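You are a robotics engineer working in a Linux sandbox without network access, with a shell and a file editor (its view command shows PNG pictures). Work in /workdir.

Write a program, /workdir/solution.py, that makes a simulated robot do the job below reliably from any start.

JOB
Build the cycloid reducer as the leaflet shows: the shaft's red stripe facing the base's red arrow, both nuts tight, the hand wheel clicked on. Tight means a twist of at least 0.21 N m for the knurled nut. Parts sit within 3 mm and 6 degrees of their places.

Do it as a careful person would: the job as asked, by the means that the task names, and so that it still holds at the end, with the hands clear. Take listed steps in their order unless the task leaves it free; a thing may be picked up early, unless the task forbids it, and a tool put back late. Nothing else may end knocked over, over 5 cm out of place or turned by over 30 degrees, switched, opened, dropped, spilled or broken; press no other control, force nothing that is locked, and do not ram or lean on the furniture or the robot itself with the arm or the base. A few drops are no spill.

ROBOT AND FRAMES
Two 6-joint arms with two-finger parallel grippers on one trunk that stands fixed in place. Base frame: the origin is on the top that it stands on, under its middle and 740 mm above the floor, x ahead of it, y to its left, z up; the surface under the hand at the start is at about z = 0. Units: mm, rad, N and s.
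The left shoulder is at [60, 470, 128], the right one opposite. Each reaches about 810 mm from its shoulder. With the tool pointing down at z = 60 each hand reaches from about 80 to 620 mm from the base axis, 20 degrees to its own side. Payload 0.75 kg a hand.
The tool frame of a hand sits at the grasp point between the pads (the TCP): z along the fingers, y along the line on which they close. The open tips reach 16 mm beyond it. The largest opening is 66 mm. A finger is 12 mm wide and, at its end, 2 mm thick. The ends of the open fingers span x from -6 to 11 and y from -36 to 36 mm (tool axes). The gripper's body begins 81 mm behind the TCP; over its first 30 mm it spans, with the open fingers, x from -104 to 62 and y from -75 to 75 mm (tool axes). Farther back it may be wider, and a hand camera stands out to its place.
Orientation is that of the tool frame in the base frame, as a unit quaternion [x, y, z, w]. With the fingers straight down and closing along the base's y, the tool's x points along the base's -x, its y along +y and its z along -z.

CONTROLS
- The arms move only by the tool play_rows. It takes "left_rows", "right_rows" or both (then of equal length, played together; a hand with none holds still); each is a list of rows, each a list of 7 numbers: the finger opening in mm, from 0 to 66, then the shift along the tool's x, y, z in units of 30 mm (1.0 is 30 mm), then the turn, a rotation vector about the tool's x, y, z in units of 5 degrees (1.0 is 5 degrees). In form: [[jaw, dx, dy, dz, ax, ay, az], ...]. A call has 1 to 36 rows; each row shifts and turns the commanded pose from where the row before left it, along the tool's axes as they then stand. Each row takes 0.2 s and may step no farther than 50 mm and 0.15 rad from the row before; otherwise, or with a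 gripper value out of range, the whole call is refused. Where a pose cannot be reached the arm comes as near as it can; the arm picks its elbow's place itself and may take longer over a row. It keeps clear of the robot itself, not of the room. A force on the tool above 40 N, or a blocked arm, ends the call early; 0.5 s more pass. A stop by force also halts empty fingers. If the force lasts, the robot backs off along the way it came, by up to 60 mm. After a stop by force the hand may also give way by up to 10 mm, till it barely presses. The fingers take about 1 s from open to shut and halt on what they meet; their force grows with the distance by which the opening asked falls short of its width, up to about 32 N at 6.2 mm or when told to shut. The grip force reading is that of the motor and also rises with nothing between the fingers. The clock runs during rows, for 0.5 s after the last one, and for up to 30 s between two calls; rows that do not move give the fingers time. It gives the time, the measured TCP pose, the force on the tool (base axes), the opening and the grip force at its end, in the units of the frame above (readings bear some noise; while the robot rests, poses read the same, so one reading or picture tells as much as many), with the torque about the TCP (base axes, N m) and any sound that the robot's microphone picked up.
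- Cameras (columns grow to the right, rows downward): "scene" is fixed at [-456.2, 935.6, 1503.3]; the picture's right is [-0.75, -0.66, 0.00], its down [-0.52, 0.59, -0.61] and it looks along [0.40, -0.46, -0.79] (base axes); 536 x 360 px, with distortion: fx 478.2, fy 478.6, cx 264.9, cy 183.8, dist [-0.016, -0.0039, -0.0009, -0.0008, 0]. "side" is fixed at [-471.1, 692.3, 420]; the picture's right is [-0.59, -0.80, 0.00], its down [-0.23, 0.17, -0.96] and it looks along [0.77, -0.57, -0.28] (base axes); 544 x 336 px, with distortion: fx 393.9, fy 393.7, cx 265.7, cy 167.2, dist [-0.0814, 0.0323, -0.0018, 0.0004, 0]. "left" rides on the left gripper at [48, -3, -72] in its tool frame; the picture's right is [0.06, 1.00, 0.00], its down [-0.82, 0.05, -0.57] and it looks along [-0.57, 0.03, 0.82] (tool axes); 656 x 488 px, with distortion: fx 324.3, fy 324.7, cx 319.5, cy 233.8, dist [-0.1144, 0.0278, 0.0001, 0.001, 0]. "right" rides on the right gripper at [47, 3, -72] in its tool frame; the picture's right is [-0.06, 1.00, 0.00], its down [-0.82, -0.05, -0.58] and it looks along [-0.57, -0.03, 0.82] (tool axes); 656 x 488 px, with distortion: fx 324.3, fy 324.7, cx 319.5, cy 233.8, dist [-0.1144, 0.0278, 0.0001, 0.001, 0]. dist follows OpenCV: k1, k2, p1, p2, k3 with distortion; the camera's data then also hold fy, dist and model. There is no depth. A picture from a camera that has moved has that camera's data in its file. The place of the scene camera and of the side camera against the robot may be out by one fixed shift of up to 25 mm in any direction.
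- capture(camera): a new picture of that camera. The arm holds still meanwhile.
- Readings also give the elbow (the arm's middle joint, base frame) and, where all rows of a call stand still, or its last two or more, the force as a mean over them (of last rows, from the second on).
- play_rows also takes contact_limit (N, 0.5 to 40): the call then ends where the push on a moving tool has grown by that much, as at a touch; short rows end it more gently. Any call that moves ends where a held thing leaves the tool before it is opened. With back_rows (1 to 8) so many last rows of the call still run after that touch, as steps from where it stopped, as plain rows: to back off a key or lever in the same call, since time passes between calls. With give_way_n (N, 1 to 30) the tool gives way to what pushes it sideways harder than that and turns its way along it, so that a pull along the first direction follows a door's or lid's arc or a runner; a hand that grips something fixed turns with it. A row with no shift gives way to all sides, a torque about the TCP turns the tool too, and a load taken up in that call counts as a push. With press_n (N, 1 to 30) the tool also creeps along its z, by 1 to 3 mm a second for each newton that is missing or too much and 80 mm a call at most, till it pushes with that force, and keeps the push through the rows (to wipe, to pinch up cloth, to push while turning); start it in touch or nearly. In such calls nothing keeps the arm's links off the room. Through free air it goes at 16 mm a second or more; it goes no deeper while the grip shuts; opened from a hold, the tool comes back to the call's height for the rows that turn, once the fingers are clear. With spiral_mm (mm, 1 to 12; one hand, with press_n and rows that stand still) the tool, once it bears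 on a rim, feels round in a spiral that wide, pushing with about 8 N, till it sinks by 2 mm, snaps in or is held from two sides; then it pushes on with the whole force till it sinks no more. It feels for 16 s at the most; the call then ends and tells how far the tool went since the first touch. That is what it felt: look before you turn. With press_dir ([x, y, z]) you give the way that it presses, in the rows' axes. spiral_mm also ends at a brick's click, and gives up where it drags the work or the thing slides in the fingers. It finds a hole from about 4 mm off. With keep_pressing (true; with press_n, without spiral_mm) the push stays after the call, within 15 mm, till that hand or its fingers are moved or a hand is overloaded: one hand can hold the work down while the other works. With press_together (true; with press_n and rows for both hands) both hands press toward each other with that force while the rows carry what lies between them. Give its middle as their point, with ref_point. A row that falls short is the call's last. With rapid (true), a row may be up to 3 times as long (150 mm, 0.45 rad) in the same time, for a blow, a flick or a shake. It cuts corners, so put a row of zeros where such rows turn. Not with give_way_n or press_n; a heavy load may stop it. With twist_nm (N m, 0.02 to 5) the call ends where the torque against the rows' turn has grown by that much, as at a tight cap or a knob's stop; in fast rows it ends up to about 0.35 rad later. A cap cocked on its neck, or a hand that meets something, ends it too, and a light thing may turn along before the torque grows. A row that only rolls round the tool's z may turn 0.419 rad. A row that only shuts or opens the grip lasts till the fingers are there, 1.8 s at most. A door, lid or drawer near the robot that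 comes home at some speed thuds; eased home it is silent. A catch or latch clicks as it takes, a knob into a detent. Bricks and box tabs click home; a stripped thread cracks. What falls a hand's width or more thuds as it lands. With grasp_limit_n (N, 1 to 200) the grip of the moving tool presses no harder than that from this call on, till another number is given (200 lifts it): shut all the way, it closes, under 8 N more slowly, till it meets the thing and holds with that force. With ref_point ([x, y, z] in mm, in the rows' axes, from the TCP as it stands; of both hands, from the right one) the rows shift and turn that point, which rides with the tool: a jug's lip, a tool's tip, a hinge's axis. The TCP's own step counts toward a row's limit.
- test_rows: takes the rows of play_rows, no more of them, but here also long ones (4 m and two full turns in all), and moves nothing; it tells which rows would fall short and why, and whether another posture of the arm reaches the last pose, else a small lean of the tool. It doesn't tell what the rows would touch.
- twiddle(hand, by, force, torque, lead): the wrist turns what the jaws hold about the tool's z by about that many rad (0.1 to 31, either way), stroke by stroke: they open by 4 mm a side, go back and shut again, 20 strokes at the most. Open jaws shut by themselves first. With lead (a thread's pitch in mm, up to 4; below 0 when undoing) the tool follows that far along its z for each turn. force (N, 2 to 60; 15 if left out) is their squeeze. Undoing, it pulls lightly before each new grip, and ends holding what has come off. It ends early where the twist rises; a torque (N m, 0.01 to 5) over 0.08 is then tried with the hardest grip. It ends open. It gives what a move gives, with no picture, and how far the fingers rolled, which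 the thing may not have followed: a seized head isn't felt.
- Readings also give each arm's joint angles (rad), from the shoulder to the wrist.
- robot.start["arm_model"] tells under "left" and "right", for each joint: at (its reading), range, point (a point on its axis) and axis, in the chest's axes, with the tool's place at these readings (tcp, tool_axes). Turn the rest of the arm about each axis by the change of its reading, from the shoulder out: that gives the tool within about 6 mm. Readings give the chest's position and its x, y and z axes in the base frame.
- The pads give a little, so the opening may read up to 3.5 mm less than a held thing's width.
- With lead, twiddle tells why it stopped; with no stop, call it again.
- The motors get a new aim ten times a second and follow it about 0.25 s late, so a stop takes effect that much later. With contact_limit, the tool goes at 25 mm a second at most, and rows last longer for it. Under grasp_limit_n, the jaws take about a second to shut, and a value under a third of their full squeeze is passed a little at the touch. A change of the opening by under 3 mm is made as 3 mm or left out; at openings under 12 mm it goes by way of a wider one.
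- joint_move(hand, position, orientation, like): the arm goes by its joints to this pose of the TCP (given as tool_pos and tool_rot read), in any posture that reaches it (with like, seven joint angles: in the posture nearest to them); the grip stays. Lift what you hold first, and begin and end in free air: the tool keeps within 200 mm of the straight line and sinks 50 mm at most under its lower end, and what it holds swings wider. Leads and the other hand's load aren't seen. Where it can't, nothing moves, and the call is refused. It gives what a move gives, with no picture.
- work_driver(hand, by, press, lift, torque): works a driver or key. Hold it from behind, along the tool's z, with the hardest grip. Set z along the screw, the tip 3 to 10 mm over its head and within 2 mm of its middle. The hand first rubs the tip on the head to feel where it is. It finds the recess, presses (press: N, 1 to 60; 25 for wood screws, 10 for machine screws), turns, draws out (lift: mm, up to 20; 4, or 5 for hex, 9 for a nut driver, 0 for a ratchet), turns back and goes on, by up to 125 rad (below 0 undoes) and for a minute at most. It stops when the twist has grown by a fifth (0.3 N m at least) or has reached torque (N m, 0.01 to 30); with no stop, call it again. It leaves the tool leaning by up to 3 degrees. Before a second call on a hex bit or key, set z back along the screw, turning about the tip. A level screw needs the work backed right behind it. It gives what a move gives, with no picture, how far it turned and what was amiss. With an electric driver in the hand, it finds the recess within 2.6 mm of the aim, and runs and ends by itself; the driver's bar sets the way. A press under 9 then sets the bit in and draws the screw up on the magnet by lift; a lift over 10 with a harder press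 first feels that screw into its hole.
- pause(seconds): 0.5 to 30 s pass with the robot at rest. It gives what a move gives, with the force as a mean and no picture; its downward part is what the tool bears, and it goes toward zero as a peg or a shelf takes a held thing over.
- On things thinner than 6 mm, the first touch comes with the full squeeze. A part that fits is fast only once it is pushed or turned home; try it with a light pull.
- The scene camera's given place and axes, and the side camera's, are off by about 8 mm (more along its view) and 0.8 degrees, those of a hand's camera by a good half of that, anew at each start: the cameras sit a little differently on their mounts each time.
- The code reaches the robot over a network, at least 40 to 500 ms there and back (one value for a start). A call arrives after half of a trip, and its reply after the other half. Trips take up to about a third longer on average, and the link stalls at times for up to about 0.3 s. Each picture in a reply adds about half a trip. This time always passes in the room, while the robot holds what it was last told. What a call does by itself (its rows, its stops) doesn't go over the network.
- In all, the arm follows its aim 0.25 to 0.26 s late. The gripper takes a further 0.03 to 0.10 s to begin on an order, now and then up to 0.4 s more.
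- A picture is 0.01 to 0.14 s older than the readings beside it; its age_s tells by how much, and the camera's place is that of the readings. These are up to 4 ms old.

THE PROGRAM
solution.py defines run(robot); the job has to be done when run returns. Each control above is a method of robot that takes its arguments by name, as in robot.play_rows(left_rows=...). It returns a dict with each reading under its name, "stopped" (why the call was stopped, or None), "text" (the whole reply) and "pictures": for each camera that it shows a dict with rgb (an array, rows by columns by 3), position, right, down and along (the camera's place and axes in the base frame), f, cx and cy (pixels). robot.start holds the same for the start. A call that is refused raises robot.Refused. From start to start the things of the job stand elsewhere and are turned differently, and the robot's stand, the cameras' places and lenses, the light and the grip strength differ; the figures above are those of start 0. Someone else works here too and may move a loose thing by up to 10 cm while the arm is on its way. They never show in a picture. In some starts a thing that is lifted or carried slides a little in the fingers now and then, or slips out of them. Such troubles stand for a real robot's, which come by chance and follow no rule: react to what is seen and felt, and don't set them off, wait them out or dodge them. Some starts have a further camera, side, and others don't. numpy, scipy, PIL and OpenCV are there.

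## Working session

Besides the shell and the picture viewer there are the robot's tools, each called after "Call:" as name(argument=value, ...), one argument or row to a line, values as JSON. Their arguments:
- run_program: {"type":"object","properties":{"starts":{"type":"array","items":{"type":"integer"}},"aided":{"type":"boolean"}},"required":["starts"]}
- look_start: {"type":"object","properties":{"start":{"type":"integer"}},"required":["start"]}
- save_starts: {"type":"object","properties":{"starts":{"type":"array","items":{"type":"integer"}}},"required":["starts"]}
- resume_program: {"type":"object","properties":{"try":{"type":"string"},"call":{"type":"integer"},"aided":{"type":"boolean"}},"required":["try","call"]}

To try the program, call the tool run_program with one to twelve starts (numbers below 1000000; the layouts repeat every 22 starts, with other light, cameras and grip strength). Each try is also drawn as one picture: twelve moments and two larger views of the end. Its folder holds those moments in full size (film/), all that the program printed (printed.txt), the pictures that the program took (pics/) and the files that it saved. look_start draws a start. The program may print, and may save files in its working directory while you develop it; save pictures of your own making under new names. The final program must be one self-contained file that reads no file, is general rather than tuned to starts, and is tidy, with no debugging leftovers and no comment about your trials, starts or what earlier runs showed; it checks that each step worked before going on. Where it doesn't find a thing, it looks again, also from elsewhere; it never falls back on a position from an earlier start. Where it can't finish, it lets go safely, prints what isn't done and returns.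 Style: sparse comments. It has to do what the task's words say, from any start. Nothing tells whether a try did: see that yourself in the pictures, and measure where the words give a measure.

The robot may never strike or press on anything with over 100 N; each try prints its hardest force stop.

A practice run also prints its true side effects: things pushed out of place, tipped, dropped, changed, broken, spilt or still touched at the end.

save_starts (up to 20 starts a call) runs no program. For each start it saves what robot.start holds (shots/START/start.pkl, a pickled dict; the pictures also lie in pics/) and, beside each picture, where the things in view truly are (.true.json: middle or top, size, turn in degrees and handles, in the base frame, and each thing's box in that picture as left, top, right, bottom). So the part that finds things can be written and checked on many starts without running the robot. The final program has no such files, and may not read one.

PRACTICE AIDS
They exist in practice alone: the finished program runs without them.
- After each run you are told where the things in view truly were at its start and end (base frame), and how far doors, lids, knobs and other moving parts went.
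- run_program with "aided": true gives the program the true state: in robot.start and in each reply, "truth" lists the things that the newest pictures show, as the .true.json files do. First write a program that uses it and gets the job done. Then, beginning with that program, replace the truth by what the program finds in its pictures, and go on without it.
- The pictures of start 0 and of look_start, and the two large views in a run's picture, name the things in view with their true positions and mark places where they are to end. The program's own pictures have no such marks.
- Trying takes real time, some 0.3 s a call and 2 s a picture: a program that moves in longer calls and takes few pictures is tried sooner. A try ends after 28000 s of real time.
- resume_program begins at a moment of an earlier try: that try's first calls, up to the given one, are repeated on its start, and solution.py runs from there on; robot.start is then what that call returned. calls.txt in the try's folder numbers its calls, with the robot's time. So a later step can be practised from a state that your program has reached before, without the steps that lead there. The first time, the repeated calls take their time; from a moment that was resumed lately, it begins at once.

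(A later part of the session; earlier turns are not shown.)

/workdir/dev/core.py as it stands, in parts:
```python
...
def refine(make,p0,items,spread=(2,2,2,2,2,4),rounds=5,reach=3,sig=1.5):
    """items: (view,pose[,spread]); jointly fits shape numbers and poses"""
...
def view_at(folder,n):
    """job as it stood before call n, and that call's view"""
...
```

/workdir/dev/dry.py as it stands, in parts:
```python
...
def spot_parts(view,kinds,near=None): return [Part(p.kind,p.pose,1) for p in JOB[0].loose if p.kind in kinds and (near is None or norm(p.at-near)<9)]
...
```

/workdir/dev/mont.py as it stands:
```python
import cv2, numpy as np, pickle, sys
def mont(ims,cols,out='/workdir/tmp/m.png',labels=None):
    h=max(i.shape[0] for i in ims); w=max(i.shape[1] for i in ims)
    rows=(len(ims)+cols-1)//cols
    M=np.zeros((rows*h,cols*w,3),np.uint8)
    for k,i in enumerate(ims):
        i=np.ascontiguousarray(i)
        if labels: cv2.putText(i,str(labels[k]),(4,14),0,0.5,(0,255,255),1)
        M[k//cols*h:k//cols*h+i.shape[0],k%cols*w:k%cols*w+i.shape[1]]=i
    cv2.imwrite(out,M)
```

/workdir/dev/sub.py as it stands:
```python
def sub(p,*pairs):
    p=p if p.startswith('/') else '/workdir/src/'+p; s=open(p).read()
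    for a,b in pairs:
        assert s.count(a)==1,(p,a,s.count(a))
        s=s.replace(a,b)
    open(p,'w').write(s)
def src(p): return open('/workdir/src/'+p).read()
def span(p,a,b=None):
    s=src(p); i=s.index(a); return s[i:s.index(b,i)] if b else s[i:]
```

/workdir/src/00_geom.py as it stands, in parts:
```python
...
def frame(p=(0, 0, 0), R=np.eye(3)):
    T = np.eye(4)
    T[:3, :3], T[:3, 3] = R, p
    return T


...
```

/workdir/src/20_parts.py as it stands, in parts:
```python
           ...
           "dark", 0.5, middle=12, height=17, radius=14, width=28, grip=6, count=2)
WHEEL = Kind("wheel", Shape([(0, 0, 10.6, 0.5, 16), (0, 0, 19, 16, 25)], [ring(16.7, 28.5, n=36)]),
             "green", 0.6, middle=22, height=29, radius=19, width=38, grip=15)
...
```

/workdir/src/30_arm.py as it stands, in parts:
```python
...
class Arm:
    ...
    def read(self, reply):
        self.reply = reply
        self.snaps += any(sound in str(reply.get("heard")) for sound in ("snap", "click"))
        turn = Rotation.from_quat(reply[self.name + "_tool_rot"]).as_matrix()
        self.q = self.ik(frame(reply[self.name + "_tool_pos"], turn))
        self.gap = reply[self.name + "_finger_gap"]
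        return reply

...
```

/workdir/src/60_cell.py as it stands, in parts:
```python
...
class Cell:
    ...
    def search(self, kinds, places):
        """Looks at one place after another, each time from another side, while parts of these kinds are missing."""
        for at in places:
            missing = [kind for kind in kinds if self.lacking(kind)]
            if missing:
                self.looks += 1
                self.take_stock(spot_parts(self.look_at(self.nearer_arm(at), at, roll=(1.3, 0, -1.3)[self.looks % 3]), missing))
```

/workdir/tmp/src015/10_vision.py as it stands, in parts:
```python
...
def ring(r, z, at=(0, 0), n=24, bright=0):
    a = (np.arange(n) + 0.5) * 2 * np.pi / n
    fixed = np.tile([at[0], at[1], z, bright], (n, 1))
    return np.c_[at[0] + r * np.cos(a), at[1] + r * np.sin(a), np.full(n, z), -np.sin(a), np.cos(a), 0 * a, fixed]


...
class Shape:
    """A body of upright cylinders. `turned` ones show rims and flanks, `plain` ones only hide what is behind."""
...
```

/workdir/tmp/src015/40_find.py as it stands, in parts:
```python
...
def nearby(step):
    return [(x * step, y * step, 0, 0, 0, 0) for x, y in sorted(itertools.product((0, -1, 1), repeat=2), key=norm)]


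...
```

View /workdir/tmp/m.png

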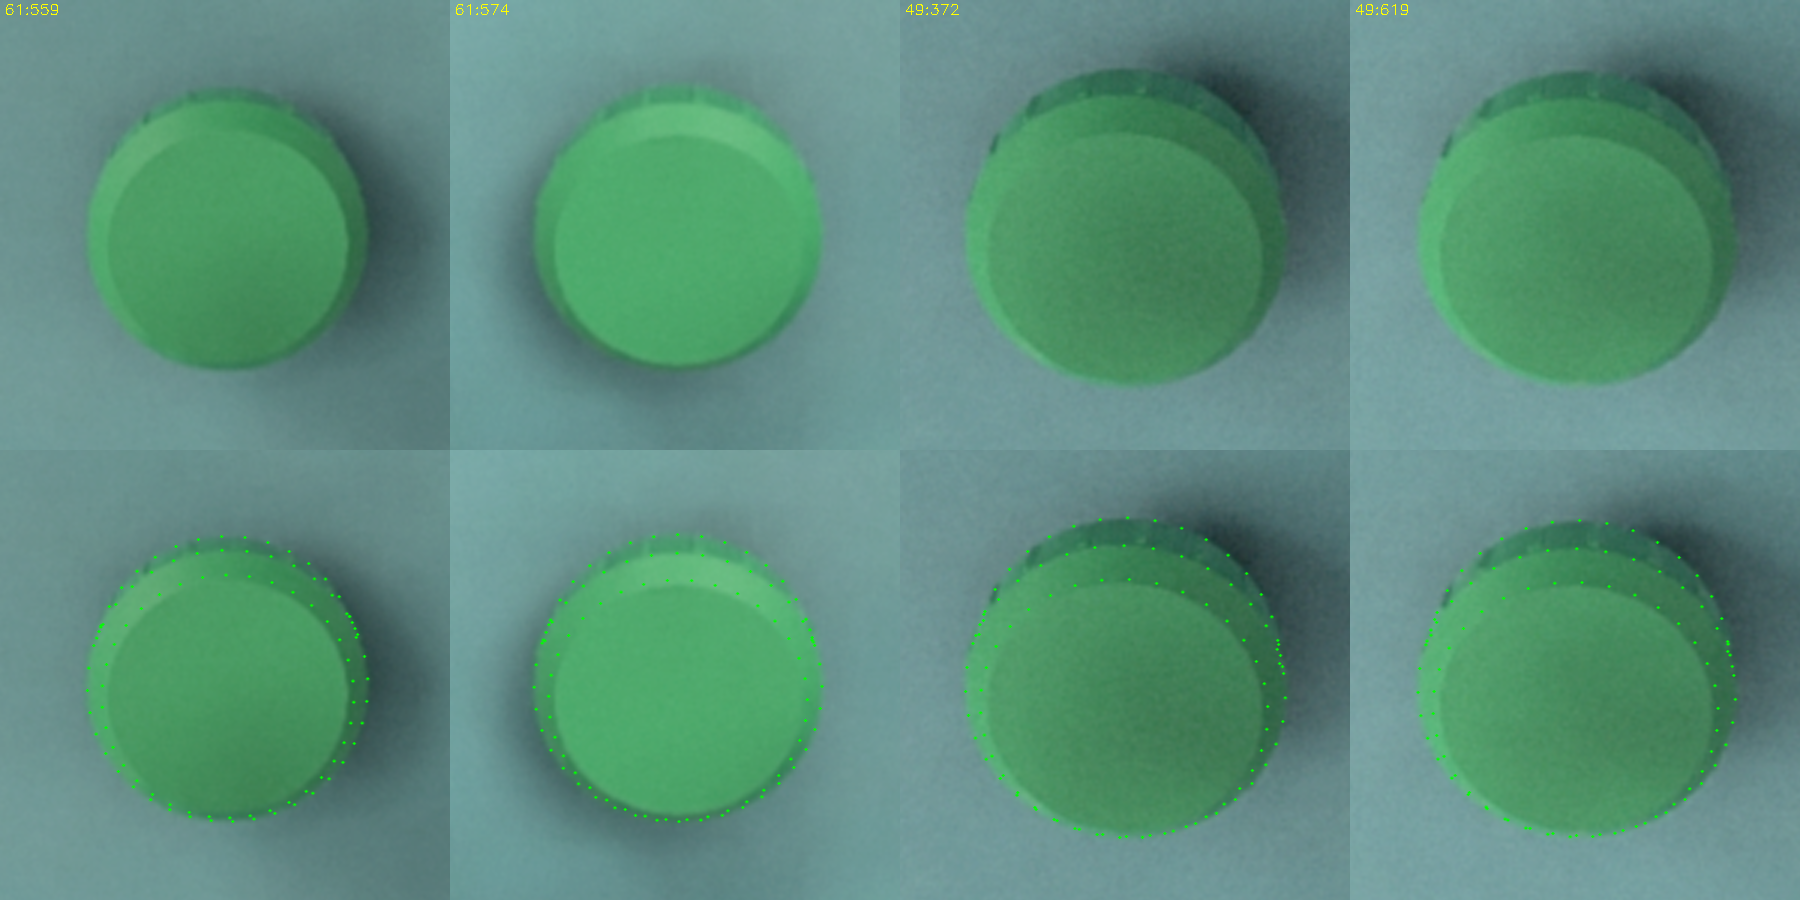

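View /workdir/tmp/m2.png

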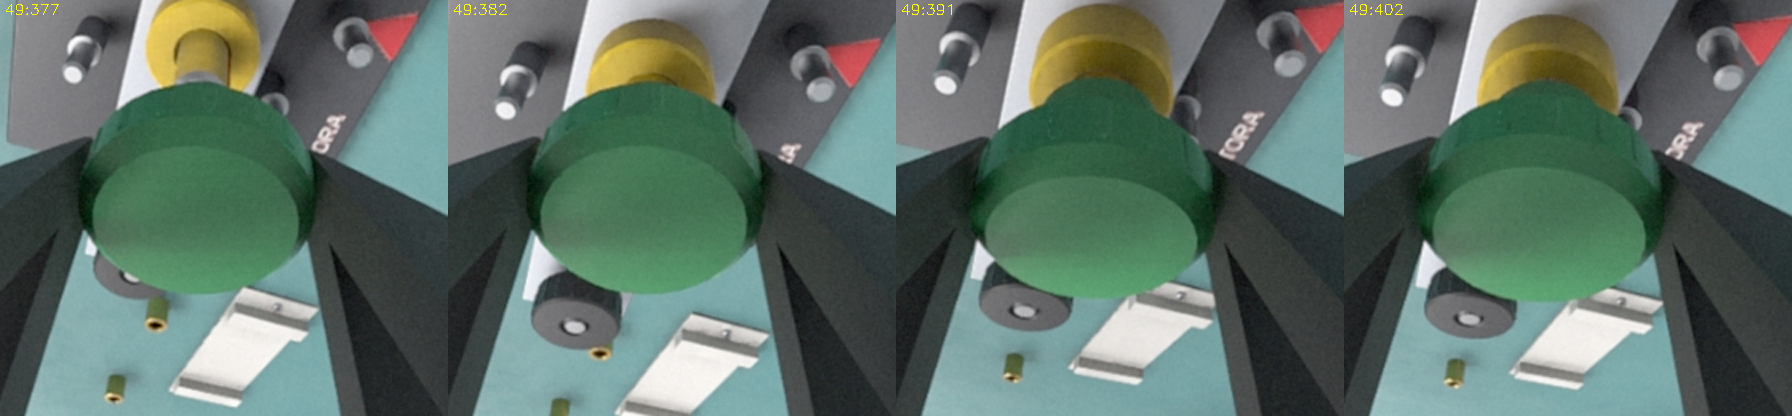

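```bash
cd /workdir; cat > tmp/a.py <<'E'
exec(open('/workdir/dev/core.py').read())
items=[]
for f,n in (('runs/013_start61',559),('runs/013_start61',574),('runs/015_start49',372),('runs/013_start49',619)):
    job,v=view_at(f,n); at=[p.at for p in job.loose if p.kind is WHEEL][0]
    b=max(spot_parts(v,[WHEEL],at),key=lambda s:s.merit); items.append((v,b.pose,(2,2,0.7,0.5,0.5,0)))
for n,z in ((382,95),(385,90.5),(387,90),(391,89.5),(402,90)):
    job,v=view_at('runs/015_start49',n); b=v.search(job.shape,job.base,(3,3,1,.5,.5,1),nearby(4),0.6).pose
    f=v.search(WHEEL.shape,b@frame((0,0,z)),(1.5,1.5,1.5,1,1,0),nearby(1.5),0.8); items.append((v,f.pose,(1,1,1,1,1,0))); print(f.x,f.score)
make=lambda p:Shape([(0,0,p[0],0.5,p[1]),(0,0,p[2],p[1],p[3])],[ring(p[4],p[5],n=36)])
p,sd,P,xs,sc=refine(make,np.array([10.6,16,19,25,16.1,28.5]),items,sig=0.7)
print(p,sd,sc); print(np.array(xs))
E
python3 tmp/a.py; cat tmp/d1.txt
```

```text
[ 0.98 -0.46 -0.33  0.35 -1.05  0.  ] 0.5
[ 0.   -0.19  0.48  0.13  0.81  0.  ] 0.5
[-0.6  -0.22  0.35  0.27 -0.82  0.  ] 0.5194805194805194
[-1.7  -0.73 -0.04  0.38 -2.7   0.  ] 0.5384615384615384
[ 0.76  0.14 -0.11 -0.25 -0.39  0.  ] 0.5263157894736842
[10.76 16.52 19.05 25.06 16.11 28.26] [0.2  0.29 0.07 0.26 0.06 0.26] [0.83 0.77 0.84 0.81 0.74 0.75 0.77 0.71 0.74]
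[[ 0.11 -0.09 -0.61  0.05  0.11  0.  ]
 [-0.02  0.04 -0.24 -0.11  0.03  0.  ]
 [ 0.06 -0.02 -0.18  0.   -0.04  0.  ]
 [ 0.07 -0.   -0.13 -0.01 -0.05  0.  ]
 [ 0.24  0.44  0.76 -0.    0.54 -0.  ]
 [-0.03  0.26  0.72 -0.16  1.21  0.  ]
 [ 0.16  0.21  0.75  0.03  1.06 -0.  ]
 [ 0.19  0.24  0.63  0.43  0.87 -0.  ]
 [ 0.24  0.13  0.83 -0.42  1.08 -0.  ]]
The wheel is in its place but could not be made fast.
0 ok calls 432 pics 105 sim 840 cpu 36 relays 1 tilted 3 []
```

```bash
cd /workdir; python3 - <<'E'
exec(open('/workdir/dev/sub.py').read())
sub('20_parts.py',('Shape([(0, 0, 10.6, 0.5, 16), (0, 0, 19, 16, 25)], [ring(16.7, 28.5, n=36)])','Shape([(0, 0, 10.8, 0.5, 16.5), (0, 0, 19.05, 16.5, 25.1)], [ring(16.1, 28.3, n=36)])'))
E
sleep 100; cat tmp/d1.txt; ps aux | grep dry | head -3
```

```text
The wheel is in its place but could not be made fast.
0 ok calls 432 pics 105 sim 840 cpu 36 relays 1 tilted 3 []
The wheel is in its place but could not be made fast.
1 ok calls 481 pics 114 sim 927 cpu 23 relays 5 tilted 3 []
2 ok calls 416 pics 105 sim 815 cpu 26 relays 1 tilted 1 []
The wheel is in its place but could not be made fast.
3 ok calls 419 pics 103 sim 812 cpu 30 relays 0 tilted 6 []
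The wheel is in its place but could not be made fast.
4 ok calls 448 pics 109 sim 837 cpu 23 relays 2 tilted 5 []
agent     5140  0.0  0.0   4320  2672 ?        S    04:35   0:00 grep dry
```

```bash
cd /workdir; cat tmp/d1.txt | tail -80; ls src dev; wc -l src/*.py; ps aux | grep dry | head
```

```text
The wheel is in its place but could not be made fast.
0 ok calls 432 pics 105 sim 840 cpu 36 relays 1 tilted 3 []
The wheel is in its place but could not be made fast.
1 ok calls 481 pics 114 sim 927 cpu 23 relays 5 tilted 3 []
2 ok calls 416 pics 105 sim 815 cpu 26 relays 1 tilted 1 []
The wheel is in its place but could not be made fast.
3 ok calls 419 pics 103 sim 812 cpu 30 relays 0 tilted 6 []
The wheel is in its place but could not be made fast.
4 ok calls 448 pics 109 sim 837 cpu 23 relays 2 tilted 5 []
The wheel is in its place but could not be made fast.
5 ok calls 419 pics 103 sim 817 cpu 22 relays 0 tilted 5 []
dev:
__pycache__
basem.py
core.py
dry.py
evfind.py
kin1.py
lib0.py
mksurv.py
mont.py
sub.py
vis0.py

src:
00_geom.py
10_vision.py
20_parts.py
30_arm.py
40_find.py
41_spot.py
50_plan.py
60_cell.py
70_hold.py
80_job.py
  101 src/00_geom.py
  252 src/10_vision.py
  114 src/20_parts.py
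  252 src/30_arm.py
  100 src/40_find.py
  114 src/41_spot.py
  155 src/50_plan.py
  164 src/60_cell.py
  222 src/70_hold.py
  230 src/80_job.py
 1704 total
agent     5163  0.0  0.0   4320  2640 ?        S    04:36   0:00 grep dry
```

```bash
cd /workdir; cat src/00_geom.py src/10_vision.py src/20_parts.py
```

```text
"""Builds the cycloid reducer with two arms, guided by the hand cameras. Units: mm, N; angles as named."""
import itertools
import math

import cv2
import numpy as np
from scipy import ndimage
from scipy.optimize import least_squares, linear_sum_assignment
from scipy.spatial.transform import Rotation

norm = np.linalg.norm


class Trouble(Exception):
    """A step did not work."""


# ---------------------------------------------------------------- geometry

def ry(a):
    c, s = math.cos(a), math.sin(a)
    return np.array([[c, 0, s], [0, 1, 0], [-s, 0, c]])


def rz(a):
    c, s = math.cos(a), math.sin(a)
    return np.array([[c, -s, 0], [s, c, 0], [0, 0, 1]])


def rotation(vector):
    return cv2.Rodrigues(np.asarray(vector, float))[0]


def rotvec(R):
    return Rotation.from_matrix(R).as_rotvec()


def frame(p=(0, 0, 0), R=np.eye(3)):
    T = np.eye(4)
    T[:3, :3], T[:3, 3] = R, p
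    return T


def inv(T):
    return frame(-T[:3, :3].T @ T[:3, 3], T[:3, :3].T)


def apply(T, X):
    return np.asarray(X, float) @ T[:3, :3].T + T[:3, 3]


def twist(x):
    """The pose for a shift in mm and a rotation vector in degrees."""
    return frame(x[:3], rotation(np.radians(x[3:6])))


def untwist(T):
    return np.r_[T[:3, 3], np.degrees(rotvec(T[:3, :3]))]


def shifted(T, x=0.0, y=0.0, z=0.0):
    return frame((x, y, z)) @ T


def heading(T):
    return math.atan2(T[1, 0], T[0, 0])


def levelled(T, z=0.0):
    return frame((T[0, 3], T[1, 3], z), rz(heading(T)))


def azimuth(v):
    return math.atan2(v[1], v[0])


def tipped(v, angle):
    """The rotation that swings a downward axis toward the level direction v."""
    return rotation(np.array([v[1], -v[0], 0]) * angle / max(math.hypot(v[0], v[1]), 1e-9))


def wrap(a, period=2 * math.pi):
    return (a + period / 2) % period - period / 2


def polar(r, a):
    return np.array([r * math.cos(a), r * math.sin(a)])


def downward(yaw, tilt=0.0):
    """Tool axes with the fingers down, tipped by `tilt` toward `yaw`; the camera is on the far side from `yaw`."""
    return rz(yaw) @ ry(math.pi - tilt)


def between(A, B, step=30.0, turn=0.11):
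    """Poses along the straight way from A (left out) to B."""
    spin = rotvec(A[:3, :3].T @ B[:3, :3])
    way = B[:3, 3] - A[:3, 3]
    n = int(max(norm(way) / step, norm(spin) / turn)) + 1
    return [frame(A[:3, 3] + way * i / n, A[:3, :3] @ rotation(spin * i / n)) for i in range(1, n + 1)]


# ---------------------------------------------------------------- edge models
# An edge row holds a point, its tangent, a point on the inner side, and +1/-1 if that side is the brighter/darker one.
# A solid row is an upright cylinder: x, y, radius, bottom, top.

NO_EDGES = np.zeros((0, 10))


def ring(r, z, at=(0, 0), n=24, bright=0):
    a = (np.arange(n) + 0.5) * 2 * np.pi / n
    fixed = np.tile([at[0], at[1], z, bright], (n, 1))
    return np.c_[at[0] + r * np.cos(a), at[1] + r * np.sin(a), np.full(n, z), -np.sin(a), np.cos(a), 0 * a, fixed]


def line(a, b, inside, n=10, bright=0):
    a, b = np.array(a, float), np.array(b, float)
    t = (np.arange(n) + 0.5) / n
    return np.c_[a + t[:, None] * (b - a), np.tile(np.r_[(b - a) / norm(b - a), inside, bright], (n, 1))]


def outline(corners, z, n):
    P = np.c_[corners, np.full(len(corners), z)]
    return np.vstack([line(a, b, P.mean(0), n) for a, b in zip(P, np.roll(P, -1, axis=0))])


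def flanks(solid, eye):
    x, y, r, z0, z1 = solid
    far = math.hypot(eye[0] - x, eye[1] - y)
    if far < 1.5 * r:
        return NO_EDGES
    toward, half = math.atan2(eye[1] - y, eye[0] - x), math.acos(r / far)
    sides = [polar(r, toward + s * half) + (x, y) for s in (-1, 1)]
    n = int(np.clip((z1 - z0) / 3, 1, 10))
    return np.vstack([line((*p, z0), (*p, z1), (x, y, (z0 + z1) / 2), n) for p in sides])


def unhidden(X, eye, solids):
    """Which points have a free line of sight to the eye."""
    D = eye - X
    rise = np.where(abs(D[:, 2:]) < 1e-6, 1e-6, D[:, 2:])
    ta, tb = (solids[:, 3] + 0.05 - X[:, 2:]) / rise, (solids[:, 4] - 0.05 - X[:, 2:]) / rise
    t0, t1 = np.clip(np.minimum(ta, tb), 0, 1), np.clip(np.maximum(ta, tb), 0, 1)
    rel = solids[None, :, :2] - X[:, None, :2]
    t = np.clip((rel * D[:, None, :2]).sum(2) / np.maximum((D[:, :2] ** 2).sum(1), 1e-9)[:, None], t0, t1)
    miss = norm(rel - t[:, :, None] * D[:, None, :2], axis=2)
    return ~((t1 > t0) & (miss < solids[:, 2] - 0.3)).any(1)


def carried(E, T):
    return np.c_[apply(T, E[:, :3]), E[:, 3:6] @ T[:3, :3].T, apply(T, E[:, 6:9]), E[:, 9]]


class Shape:
    """A body of upright cylinders. `turned` ones show rims and flanks, `plain` ones only hide what is behind."""

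    def __init__(self, turned=(), marks=(), plain=()):
        self.turned = np.array(turned, float).reshape(-1, 5)
        self.plain = np.array(plain, float).reshape(-1, 5)
        self.solids = np.vstack([self.turned, self.plain])
        self.marks = np.vstack([NO_EDGES, *marks])
        rims = [ring(r, z, (x, y), int(16 + 1.2 * r)) for x, y, r, z0, z1 in self.turned for z in (z0, z1)]
        self.fixed = np.vstack([self.marks, *rims])

    def edges(self, eye):
        E = np.vstack([self.fixed, *(flanks(solid, eye) for solid in self.turned)])
        return E[unhidden(E[:, :3], eye, self.solids)]

    def plus(self, other, T):
        """This shape with another one standing upright at T."""
        def moved(solids):
            foot = apply(T, solids[:, [0, 1, 3]])
            return np.c_[foot[:, :2], solids[:, 2], foot[:, 2], solids[:, 4] + T[2, 3]]
        return type(self)(np.vstack([self.turned, moved(other.turned)]), [self.marks, carried(other.marks, T)],
                          np.vstack([self.plain, moved(other.plain)]))


class Posed:
    """A shape at the pose T in another frame."""

    def __init__(self, shape, T):
        self.shape, self.T = shape, T

    def edges(self, eye):
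        return carried(self.shape.edges(apply(inv(self.T), eye)), self.T)


class Fingers:
    """The outline of both fingers in the tool frame."""
    CORNERS = np.array([(12.81, 10.97, -5), (7.77, 0.19, 19.92), (8.33, -0.06, 15.96), (-1.2, -0.1, 15.99),
                        (-19.02, 4.87, -32.97)])

    def __init__(self, gap):
        self.sides = [(self.CORNERS + (0, gap / 2, 0)) * (1, s, 1) for s in (-1, 1)]

    def edges(self, eye):
        lines = []
        for back, front, a, b, inner in self.sides:
            inside = (a + back + inner) / 3
            lines += [line(0.95 * front + 0.05 * back, back, inside, 30, -1),
                      line(0.85 * a + 0.15 * b, 0.9 * b + 0.1 * a, inside, 10, -1),
                      line(0.97 * b + 0.03 * inner, inner, inside, 30, -1)]
        return np.vstack(lines)


# ---------------------------------------------------------------- pictures

class Lens:
    def __init__(self, picture):
        self.f = np.array([picture["f"], picture.get("fy", picture["f"])])
        self.c = np.array([picture["cx"], picture["cy"]])
        self.dist = np.array(picture.get("dist", np.zeros(5)), float)
        h, w = picture["rgb"].shape[:2]
        K = np.array([[self.f[0], 0, self.c[0]], [0, self.f[1], self.c[1]], [0, 0, 1]])
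        pixels = np.dstack(np.meshgrid(np.arange(w), np.arange(h))).reshape(-1, 1, 2).astype(np.float32)
        flat = cv2.undistortPointsIter(pixels, K, self.dist, None, None, (cv2.TERM_CRITERIA_COUNT, 12, 0))
        self.rays = np.dstack([flat.reshape(h, w, 2), np.ones((h, w), np.float32)])

    def project(self, X):
        z = np.maximum(X[:, 2], 1)
        x, y = X[:, 0] / z, X[:, 1] / z
        k1, k2, p1, p2, k3 = self.dist
        r2 = np.minimum(x * x + y * y, 2.5)
        g = 1 + r2 * (k1 + r2 * (k2 + r2 * k3))
        return np.c_[x * g + 2 * p1 * x * y + p2 * (r2 + 2 * x * x),
                     y * g + p1 * (r2 + 2 * y * y) + 2 * p2 * x * y] * self.f + self.c


def camera_pose(picture):
    u, _, v = np.linalg.svd(np.array([picture["right"], picture["down"], picture["along"]]).T)
    return frame(picture["position"], u @ v)


class Fit:
    """A shape's pose as found in a picture; `score` is the share of its edges that are there."""

    def __init__(self, pose, x, score=0.0, count=0, information=None):
        self.pose, self.x, self.score, self.count, self.information = pose, x, score, count, information


class View:
    """A hand camera's picture. `tool` and `camera` are the best guesses of where they truly were."""

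    def __init__(self, arm, picture):
        self.arm, self.lens, self.rgb, self.gap, self.q = arm, arm.lens, picture["rgb"], arm.gap, arm.q
        self.soft = cv2.GaussianBlur(np.sqrt(self.rgb.astype(np.float32) + 4), (0, 0), 0.7)
        self.hidden = np.zeros(self.rgb.shape[:2], np.uint8)
        self.tints = None

    @property
    def tool(self):
        return self.arm.true_pose(self.q)

    @property
    def camera(self):
        return self.tool @ self.arm.mount

    def pixels(self, X):
        return self.lens.project(apply(inv(self.camera), X))

    def hide_fingers(self):
        for corners in Fingers(self.gap).sides:
            back, front, a, b, inner = apply(inv(self.arm.mount), corners)
            covered = True
            for p, q in ((back, front), (a, b), (b, inner)):
                normal = np.cross(p, q)
                normal *= np.sign(normal @ (back + a + inner)) / norm(normal)
                covered = covered & (self.lens.rays @ normal.astype(np.float32) > -0.011)
            self.hidden[covered] = 1
        return self

    def silhouette(self, solids, T):
        mask = np.zeros_like(self.hidden)
        for x, y, r, z0, z1 in solids:
            X = apply(inv(self.camera) @ T, np.vstack([ring(r, z, (x, y))[:, :3] for z in (z0, z1)]))
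            if X[:, 2].min() > 5:
                hull = cv2.convexHull(np.round(np.clip(self.lens.project(X), -2000, 2000) * 8).astype(np.int32))
                cv2.fillConvexPoly(mask, hull, 1, shift=3)
        return mask

    def hide(self, solids, T):
        self.hidden |= cv2.dilate(self.silhouette(solids, T), np.ones((7, 7), np.uint8))

    def shows(self, uv, margin=3):
        h, w = self.hidden.shape
        i = np.clip(np.round(uv), 0, (w - 1, h - 1)).astype(int)
        inside = (uv > margin).all(1) & (uv < (w - 1 - margin, h - 1 - margin)).all(1)
        return inside & (self.hidden[i[:, 1], i[:, 0]] == 0)

    def match(self, E, T, reach):
        """For each model edge in sight: the picture's edge near it, the normal and a weight."""
        X = apply(T, E[:, :3])
        uv = self.lens.project(X)
        ok = self.shows(uv) & (X[:, 2] > 20)
        E, uv = E[ok], uv[ok]
        if len(E) < 8:
            return None
        along = self.lens.project(apply(T, E[:, :3] + 0.2 * E[:, 3:6])) - uv
        along /= np.maximum(norm(along, axis=1), 1e-9)[:, None]
        out = np.c_[along[:, 1], -along[:, 0]]
        out *= np.where(((uv - self.lens.project(apply(T, E[:, 6:9]))) * out).sum(1) < 0, -1, 1)[:, None]
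        steps = np.arange(-reach - 1.5, reach + 1.51, 0.5)
        profile = 0
        for k in (-1, 0, 1):
            P = (uv[:, None] + steps[None, :, None] * out[:, None] + k * along[:, None]).astype(np.float32)
            profile = profile + cv2.remap(self.soft, P, None, cv2.INTER_LINEAR, borderMode=cv2.BORDER_REPLICATE) / 3
        slope, steps = profile[:, 2:] - profile[:, :-2], steps[1:-1]
        light = slope.mean(2)
        colour = norm(slope - light[..., None], axis=2)
        m = np.where(E[:, 9:] == 0, np.sqrt(light ** 2 + 2 * colour ** 2), np.maximum(-light * E[:, 9:], 0))
        peak = (m[:, 1:-1] >= m[:, :-2]) & (m[:, 1:-1] > m[:, 2:])
        merit = np.where(peak, m[:, 1:-1], 0) * np.exp(-0.5 * (steps[1:-1] / (0.7 * reach)) ** 2)
        i, j = np.arange(len(E)), merit.argmax(1) + 1
        a, b, c = m[i, j - 1], m[i, j], m[i, j + 1]
        weight = np.where(merit.max(1) > 0, np.clip((b - 0.08) / 0.3, 0, 1), 0)
        offset = np.where(weight > 0, steps[j] + 0.25 * (a - c) / np.minimum(a - 2 * b + c, -1e-6), 0)
        return E[:, :3], uv + offset[:, None] * out, out, weight

    def fit(self, shape, guess, spread, reaches=(6, 4, 3, 2, 2), start=None):
        """Lays a shape's edges on the picture's. `spread` is how far the guess may be off along and about its axes."""
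        spread = np.array(spread, float)
        free = np.flatnonzero(spread)
        prior = 1 / spread[free] ** 2
        x = np.zeros(6) if start is None else np.array(start, float)
        seen_from = inv(self.camera) @ guess
        for reach in reaches:
            T = seen_from @ twist(x)
            found = self.match(shape.edges(inv(T)[:3, 3]), T, reach)
            if found is None:
                return Fit(guess, x)
            X, uv, out, weight = found
            tries = [x, *(x + 0.01 * np.eye(6)[free])]
            r, *others = [((self.lens.project(apply(seen_from @ twist(y), X)) - uv) * out).sum(1) for y in tries]
            J = (np.array(others) - r).T / 0.01
            step = np.zeros(len(free))
            for i in range(6):
                W = weight / (1 + ((r + J @ step) / max(0.6, 0.5 * reach * 0.8 ** i)) ** 2) ** 2
                step = -np.linalg.solve((J.T * W) @ J + np.diag(prior), (J.T * W) @ r + prior * x[free])
            x[free] += step
        good = (weight > 0.3) & (abs(r + J @ step) < 0.8)
        return Fit(guess @ twist(x), x, good.mean(), len(good), (J.T * W) @ J)

    def search(self, shape, guess, spread, starts, enough, reaches=(10, 7, 4, 3, 2, 2)):
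        """The best fit from several starting points."""
        best = Fit(guess, np.zeros(6))
        for start in starts:
            fit = self.fit(shape, guess, spread, reaches, start)
            if fit.score * min(1, fit.count / 40) > best.score * min(1, best.count / 40):
                best = fit
            if best.score > enough:
                break
        return best


# ---------------------------------------------------------------- the kit
# The base's frame: the origin lies on the table under the bearing seat, x runs along the studs, the arrow is at -y.

PINS = [polar(50, k * math.pi / 4) for k in range(8)]
STUDS = [np.array([-80.0, 0]), np.array([80.0, 0])]
PLATE = [(99.7, 66), (-99.7, 66), (-99.7, -77.8), (99.7, -77.8)]
THROW = 3.0
CAM = (0, -THROW)


class BaseShape(Shape):
    def edges(self, eye):
        sides = []
        for a, b in zip(PLATE, PLATE[1:] + PLATE[:1]):
            faces_eye = (b[0] - a[0]) * (eye[1] - a[1]) < (b[1] - a[1]) * (eye[0] - a[0])
            z = 5.3 if faces_eye else 13.6
            sides.append(line((*a, z), (*b, z), (0, 0, z), 30))
        E = np.vstack(sides)
        return np.vstack([super().edges(eye), E[unhidden(E[:, :3], eye, self.solids)]])


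def bare_base():
    marks = [ring(21, 18.8, n=48, bright=1), ring(15.25, 18.8, n=40, bright=-1)]
    marks += [line((0, -57, 13.6), (x, -70, 13.6), (0, -66, 13.6), 8) for x in (-7.1, 7.1)]
    marks += [ring(3.35, 88, at, 14) for at in STUDS]
    plain = [(*at, 4, 13.6, 88) for at in STUDS]
    for at in PINS:
        marks += [ring(4, 48.2, at, 14, 1), ring(6.15, 32, at, 16, 1)]
        plain += [(*at, 4, 32, 48.2), (*at, 6.15, 13.6, 32)]
    return BaseShape(marks=marks, plain=plain)


def lobes(z, n=112):
    """The disc's cycloid outline, with a valley toward +x."""
    t = (np.arange(n) + 0.5) * 2 * np.pi / n
    path = 50 * np.exp(1j * t) - THROW * np.exp(8j * t)
    along = 50j * np.exp(1j * t) - 8j * THROW * np.exp(8j * t)
    along /= abs(along)
    path += 7.6j * along
    return np.c_[path.real, path.imag, np.full(n, z), along.real, along.imag, 0 * t, np.tile((0, 0, z, 0), (n, 1))]


class Kind:
    """A sort of part, upright with its foot at z = 0.

    `share` of its picture has its colour, around the height `middle`; it waits at the height `level`. The fingers
    close on `width` with their tips at the height `grip`. `symmetry` counts its equal turns, 0 for a round one.
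    """

    def __init__(self, name, shape, colour, share, middle, height, radius, width=0, grip=0, count=1, symmetry=0, level=0):
        self.name, self.shape, self.colour, self.share, self.middle = name, shape, colour, share, middle
        self.height, self.radius, self.width, self.grip = height, radius, width, grip
        self.count, self.symmetry, self.level = count, symmetry, level


BEARING = Kind("bearing", Shape([(0, 0, 15, 1, 17)], [ring(6.15, 17), ring(8.8, 18), ring(12.6, 18, n=32)]),
               "blue", 0.15, middle=18, height=18, radius=15, width=30, grip=9)
POINTER = outline([(0, -4.55), (2.95, 3.1), (-2.95, 3.1)], 88, 10)
SHAFT_END = Shape(marks=[POINTER, ring(6, 86.8, n=20)], plain=[(0, 0, 6, 70, 86.8)])
SHAFT_CAM = Shape(marks=[ring(19, 19, n=48), ring(10, 42.4, n=28, bright=1)], plain=[(0, 0, 10, 19, 42.4), (0, 0, 6, 43, 88)])
SHAFT_MARKS = np.array([(0, -18, 19.1), (1.5, -15.5, 19.1), (-1.5, -15.5, 19.1), (0, -16.5, 19.1), (0, 1, 88), (0, -1.5, 88),
                        (0, -6.1, 55), (0, -6.1, 65), (0, -6.1, 75)])
SHAFT = Kind("shaft", Shape([(0, 0, 6, 43.4, 86.8)],
                            [ring(19, 19, CAM, 48), ring(10, 42.4, CAM, 28, 1),
                             outline([(0, -21.2), (4.6, -13.9), (-4.6, -13.9)], 19, 6), POINTER],
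                            [(0, 0, 6, 0, 17), (*CAM, 19, 17, 19), (*CAM, 10, 19, 42.4)]),
             "steel", 0.4, middle=21, height=88, radius=19, width=12, grip=62, symmetry=1)
ROLLER = Kind("roller", Shape([(0, 0, 7, 1, 17)], [ring(4.25, 17, n=16)]),
              "yellow", 0.5, middle=11, height=18, radius=7, width=14, grip=5, count=8)
BUSH = Kind("bush", Shape([(0, 0, 14, 0.5, 23.5)], [ring(10.4, 22.7, n=28)]),
            "white", 0.2, middle=23, height=24, radius=14, width=28, grip=11)
DISC = Kind("disc", Shape([(0, 0, 19.6, 9.6, 23)], [lobes(9.5), ring(13.6, 24, n=32)], [(0, 0, 40.5, 0.5, 9.5)]),
            "red", 0.7, middle=7, height=24, radius=46, width=39, grip=13, symmetry=7)
TUBE = Kind("tube", Shape([(0, 0, 9, 0.7, 47.3)], [ring(4.35, 47.3, n=16)]),
            "blue", 0.7, middle=27, height=48, radius=9, width=18, grip=33, count=2)
BAR = Kind("bar", Shape(marks=[outline([(94, 18), (-94, 18), (-94, -18), (94, -18)], 10, 24), ring(9.5, 10, n=32),
                               *(ring(4.5, 10, at, 20) for at in STUDS)],
                        plain=[(x, 0, 18, 0, 10) for x in range(-76, 77, 19)]),
           "grey", 0.7, middle=5, height=10, radius=96, width=36, grip=2.5, symmetry=2, level=12)
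GUIDE = Kind("guide", Shape([(0, 0, 9.1, 0.7, 10), (0, 0, 14, 10.3, 21.3)], [ring(6.3, 21.3, n=20)]),
             "yellow", 0.6, middle=16, height=22, radius=14, width=28, grip=12.5)
NUT = Kind("nut", Shape([(0, 0, 13.8, 5, 15.7)], [ring(3.95, 16.2, n=16)]),
           "dark", 0.5, middle=12, height=17, radius=14, width=28, grip=6, count=2)
WHEEL = Kind("wheel", Shape([(0, 0, 10.8, 0.5, 16.5), (0, 0, 19.05, 16.5, 25.1)], [ring(16.1, 28.3, n=36)]),
             "green", 0.6, middle=22, height=29, radius=19, width=38, grip=15)
STAND = Kind("stand", Shape(marks=[outline([(30.2, 18.3), (-30.2, 18.3), (-30.2, -18.3), (30.2, -18.3)], 21, 14), ring(6, 21)],
                            plain=[(x, y, 11, 0, 21) for x in (-20, 0, 20) for y in (-8, 8)]),
             "white", 0.6, middle=19, height=22, radius=36, symmetry=2)
REST = Kind("bar's rest", Shape(plain=[(x, 0, 25, 0, 20 if abs(x) == 48 else 12) for x in range(-48, 49, 16)]),
            "white", 0, middle=12, height=20, radius=75, count=0)
KINDS = (BEARING, SHAFT, ROLLER, BUSH, DISC, TUBE, BAR, GUIDE, NUT, WHEEL, STAND)


def columns(solids, T):
    """Posed solids as obstacles: columns on the table with x, y, radius and top."""
    high = apply(T, solids[:, [0, 1, 4]])
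    return np.c_[high[:, :2], solids[:, 2], high[:, 2] + 1]


class Part:
    """A loose thing on the table."""

    def __init__(self, kind, pose, merit=1.0):
        self.kind, self.pose, self.merit = kind, pose, merit
        self.checked, self.tried = False, []

    @property
    def at(self):
        return self.pose[:2, 3]

    def columns(self):
        return columns(self.kind.shape.solids, self.pose)
```

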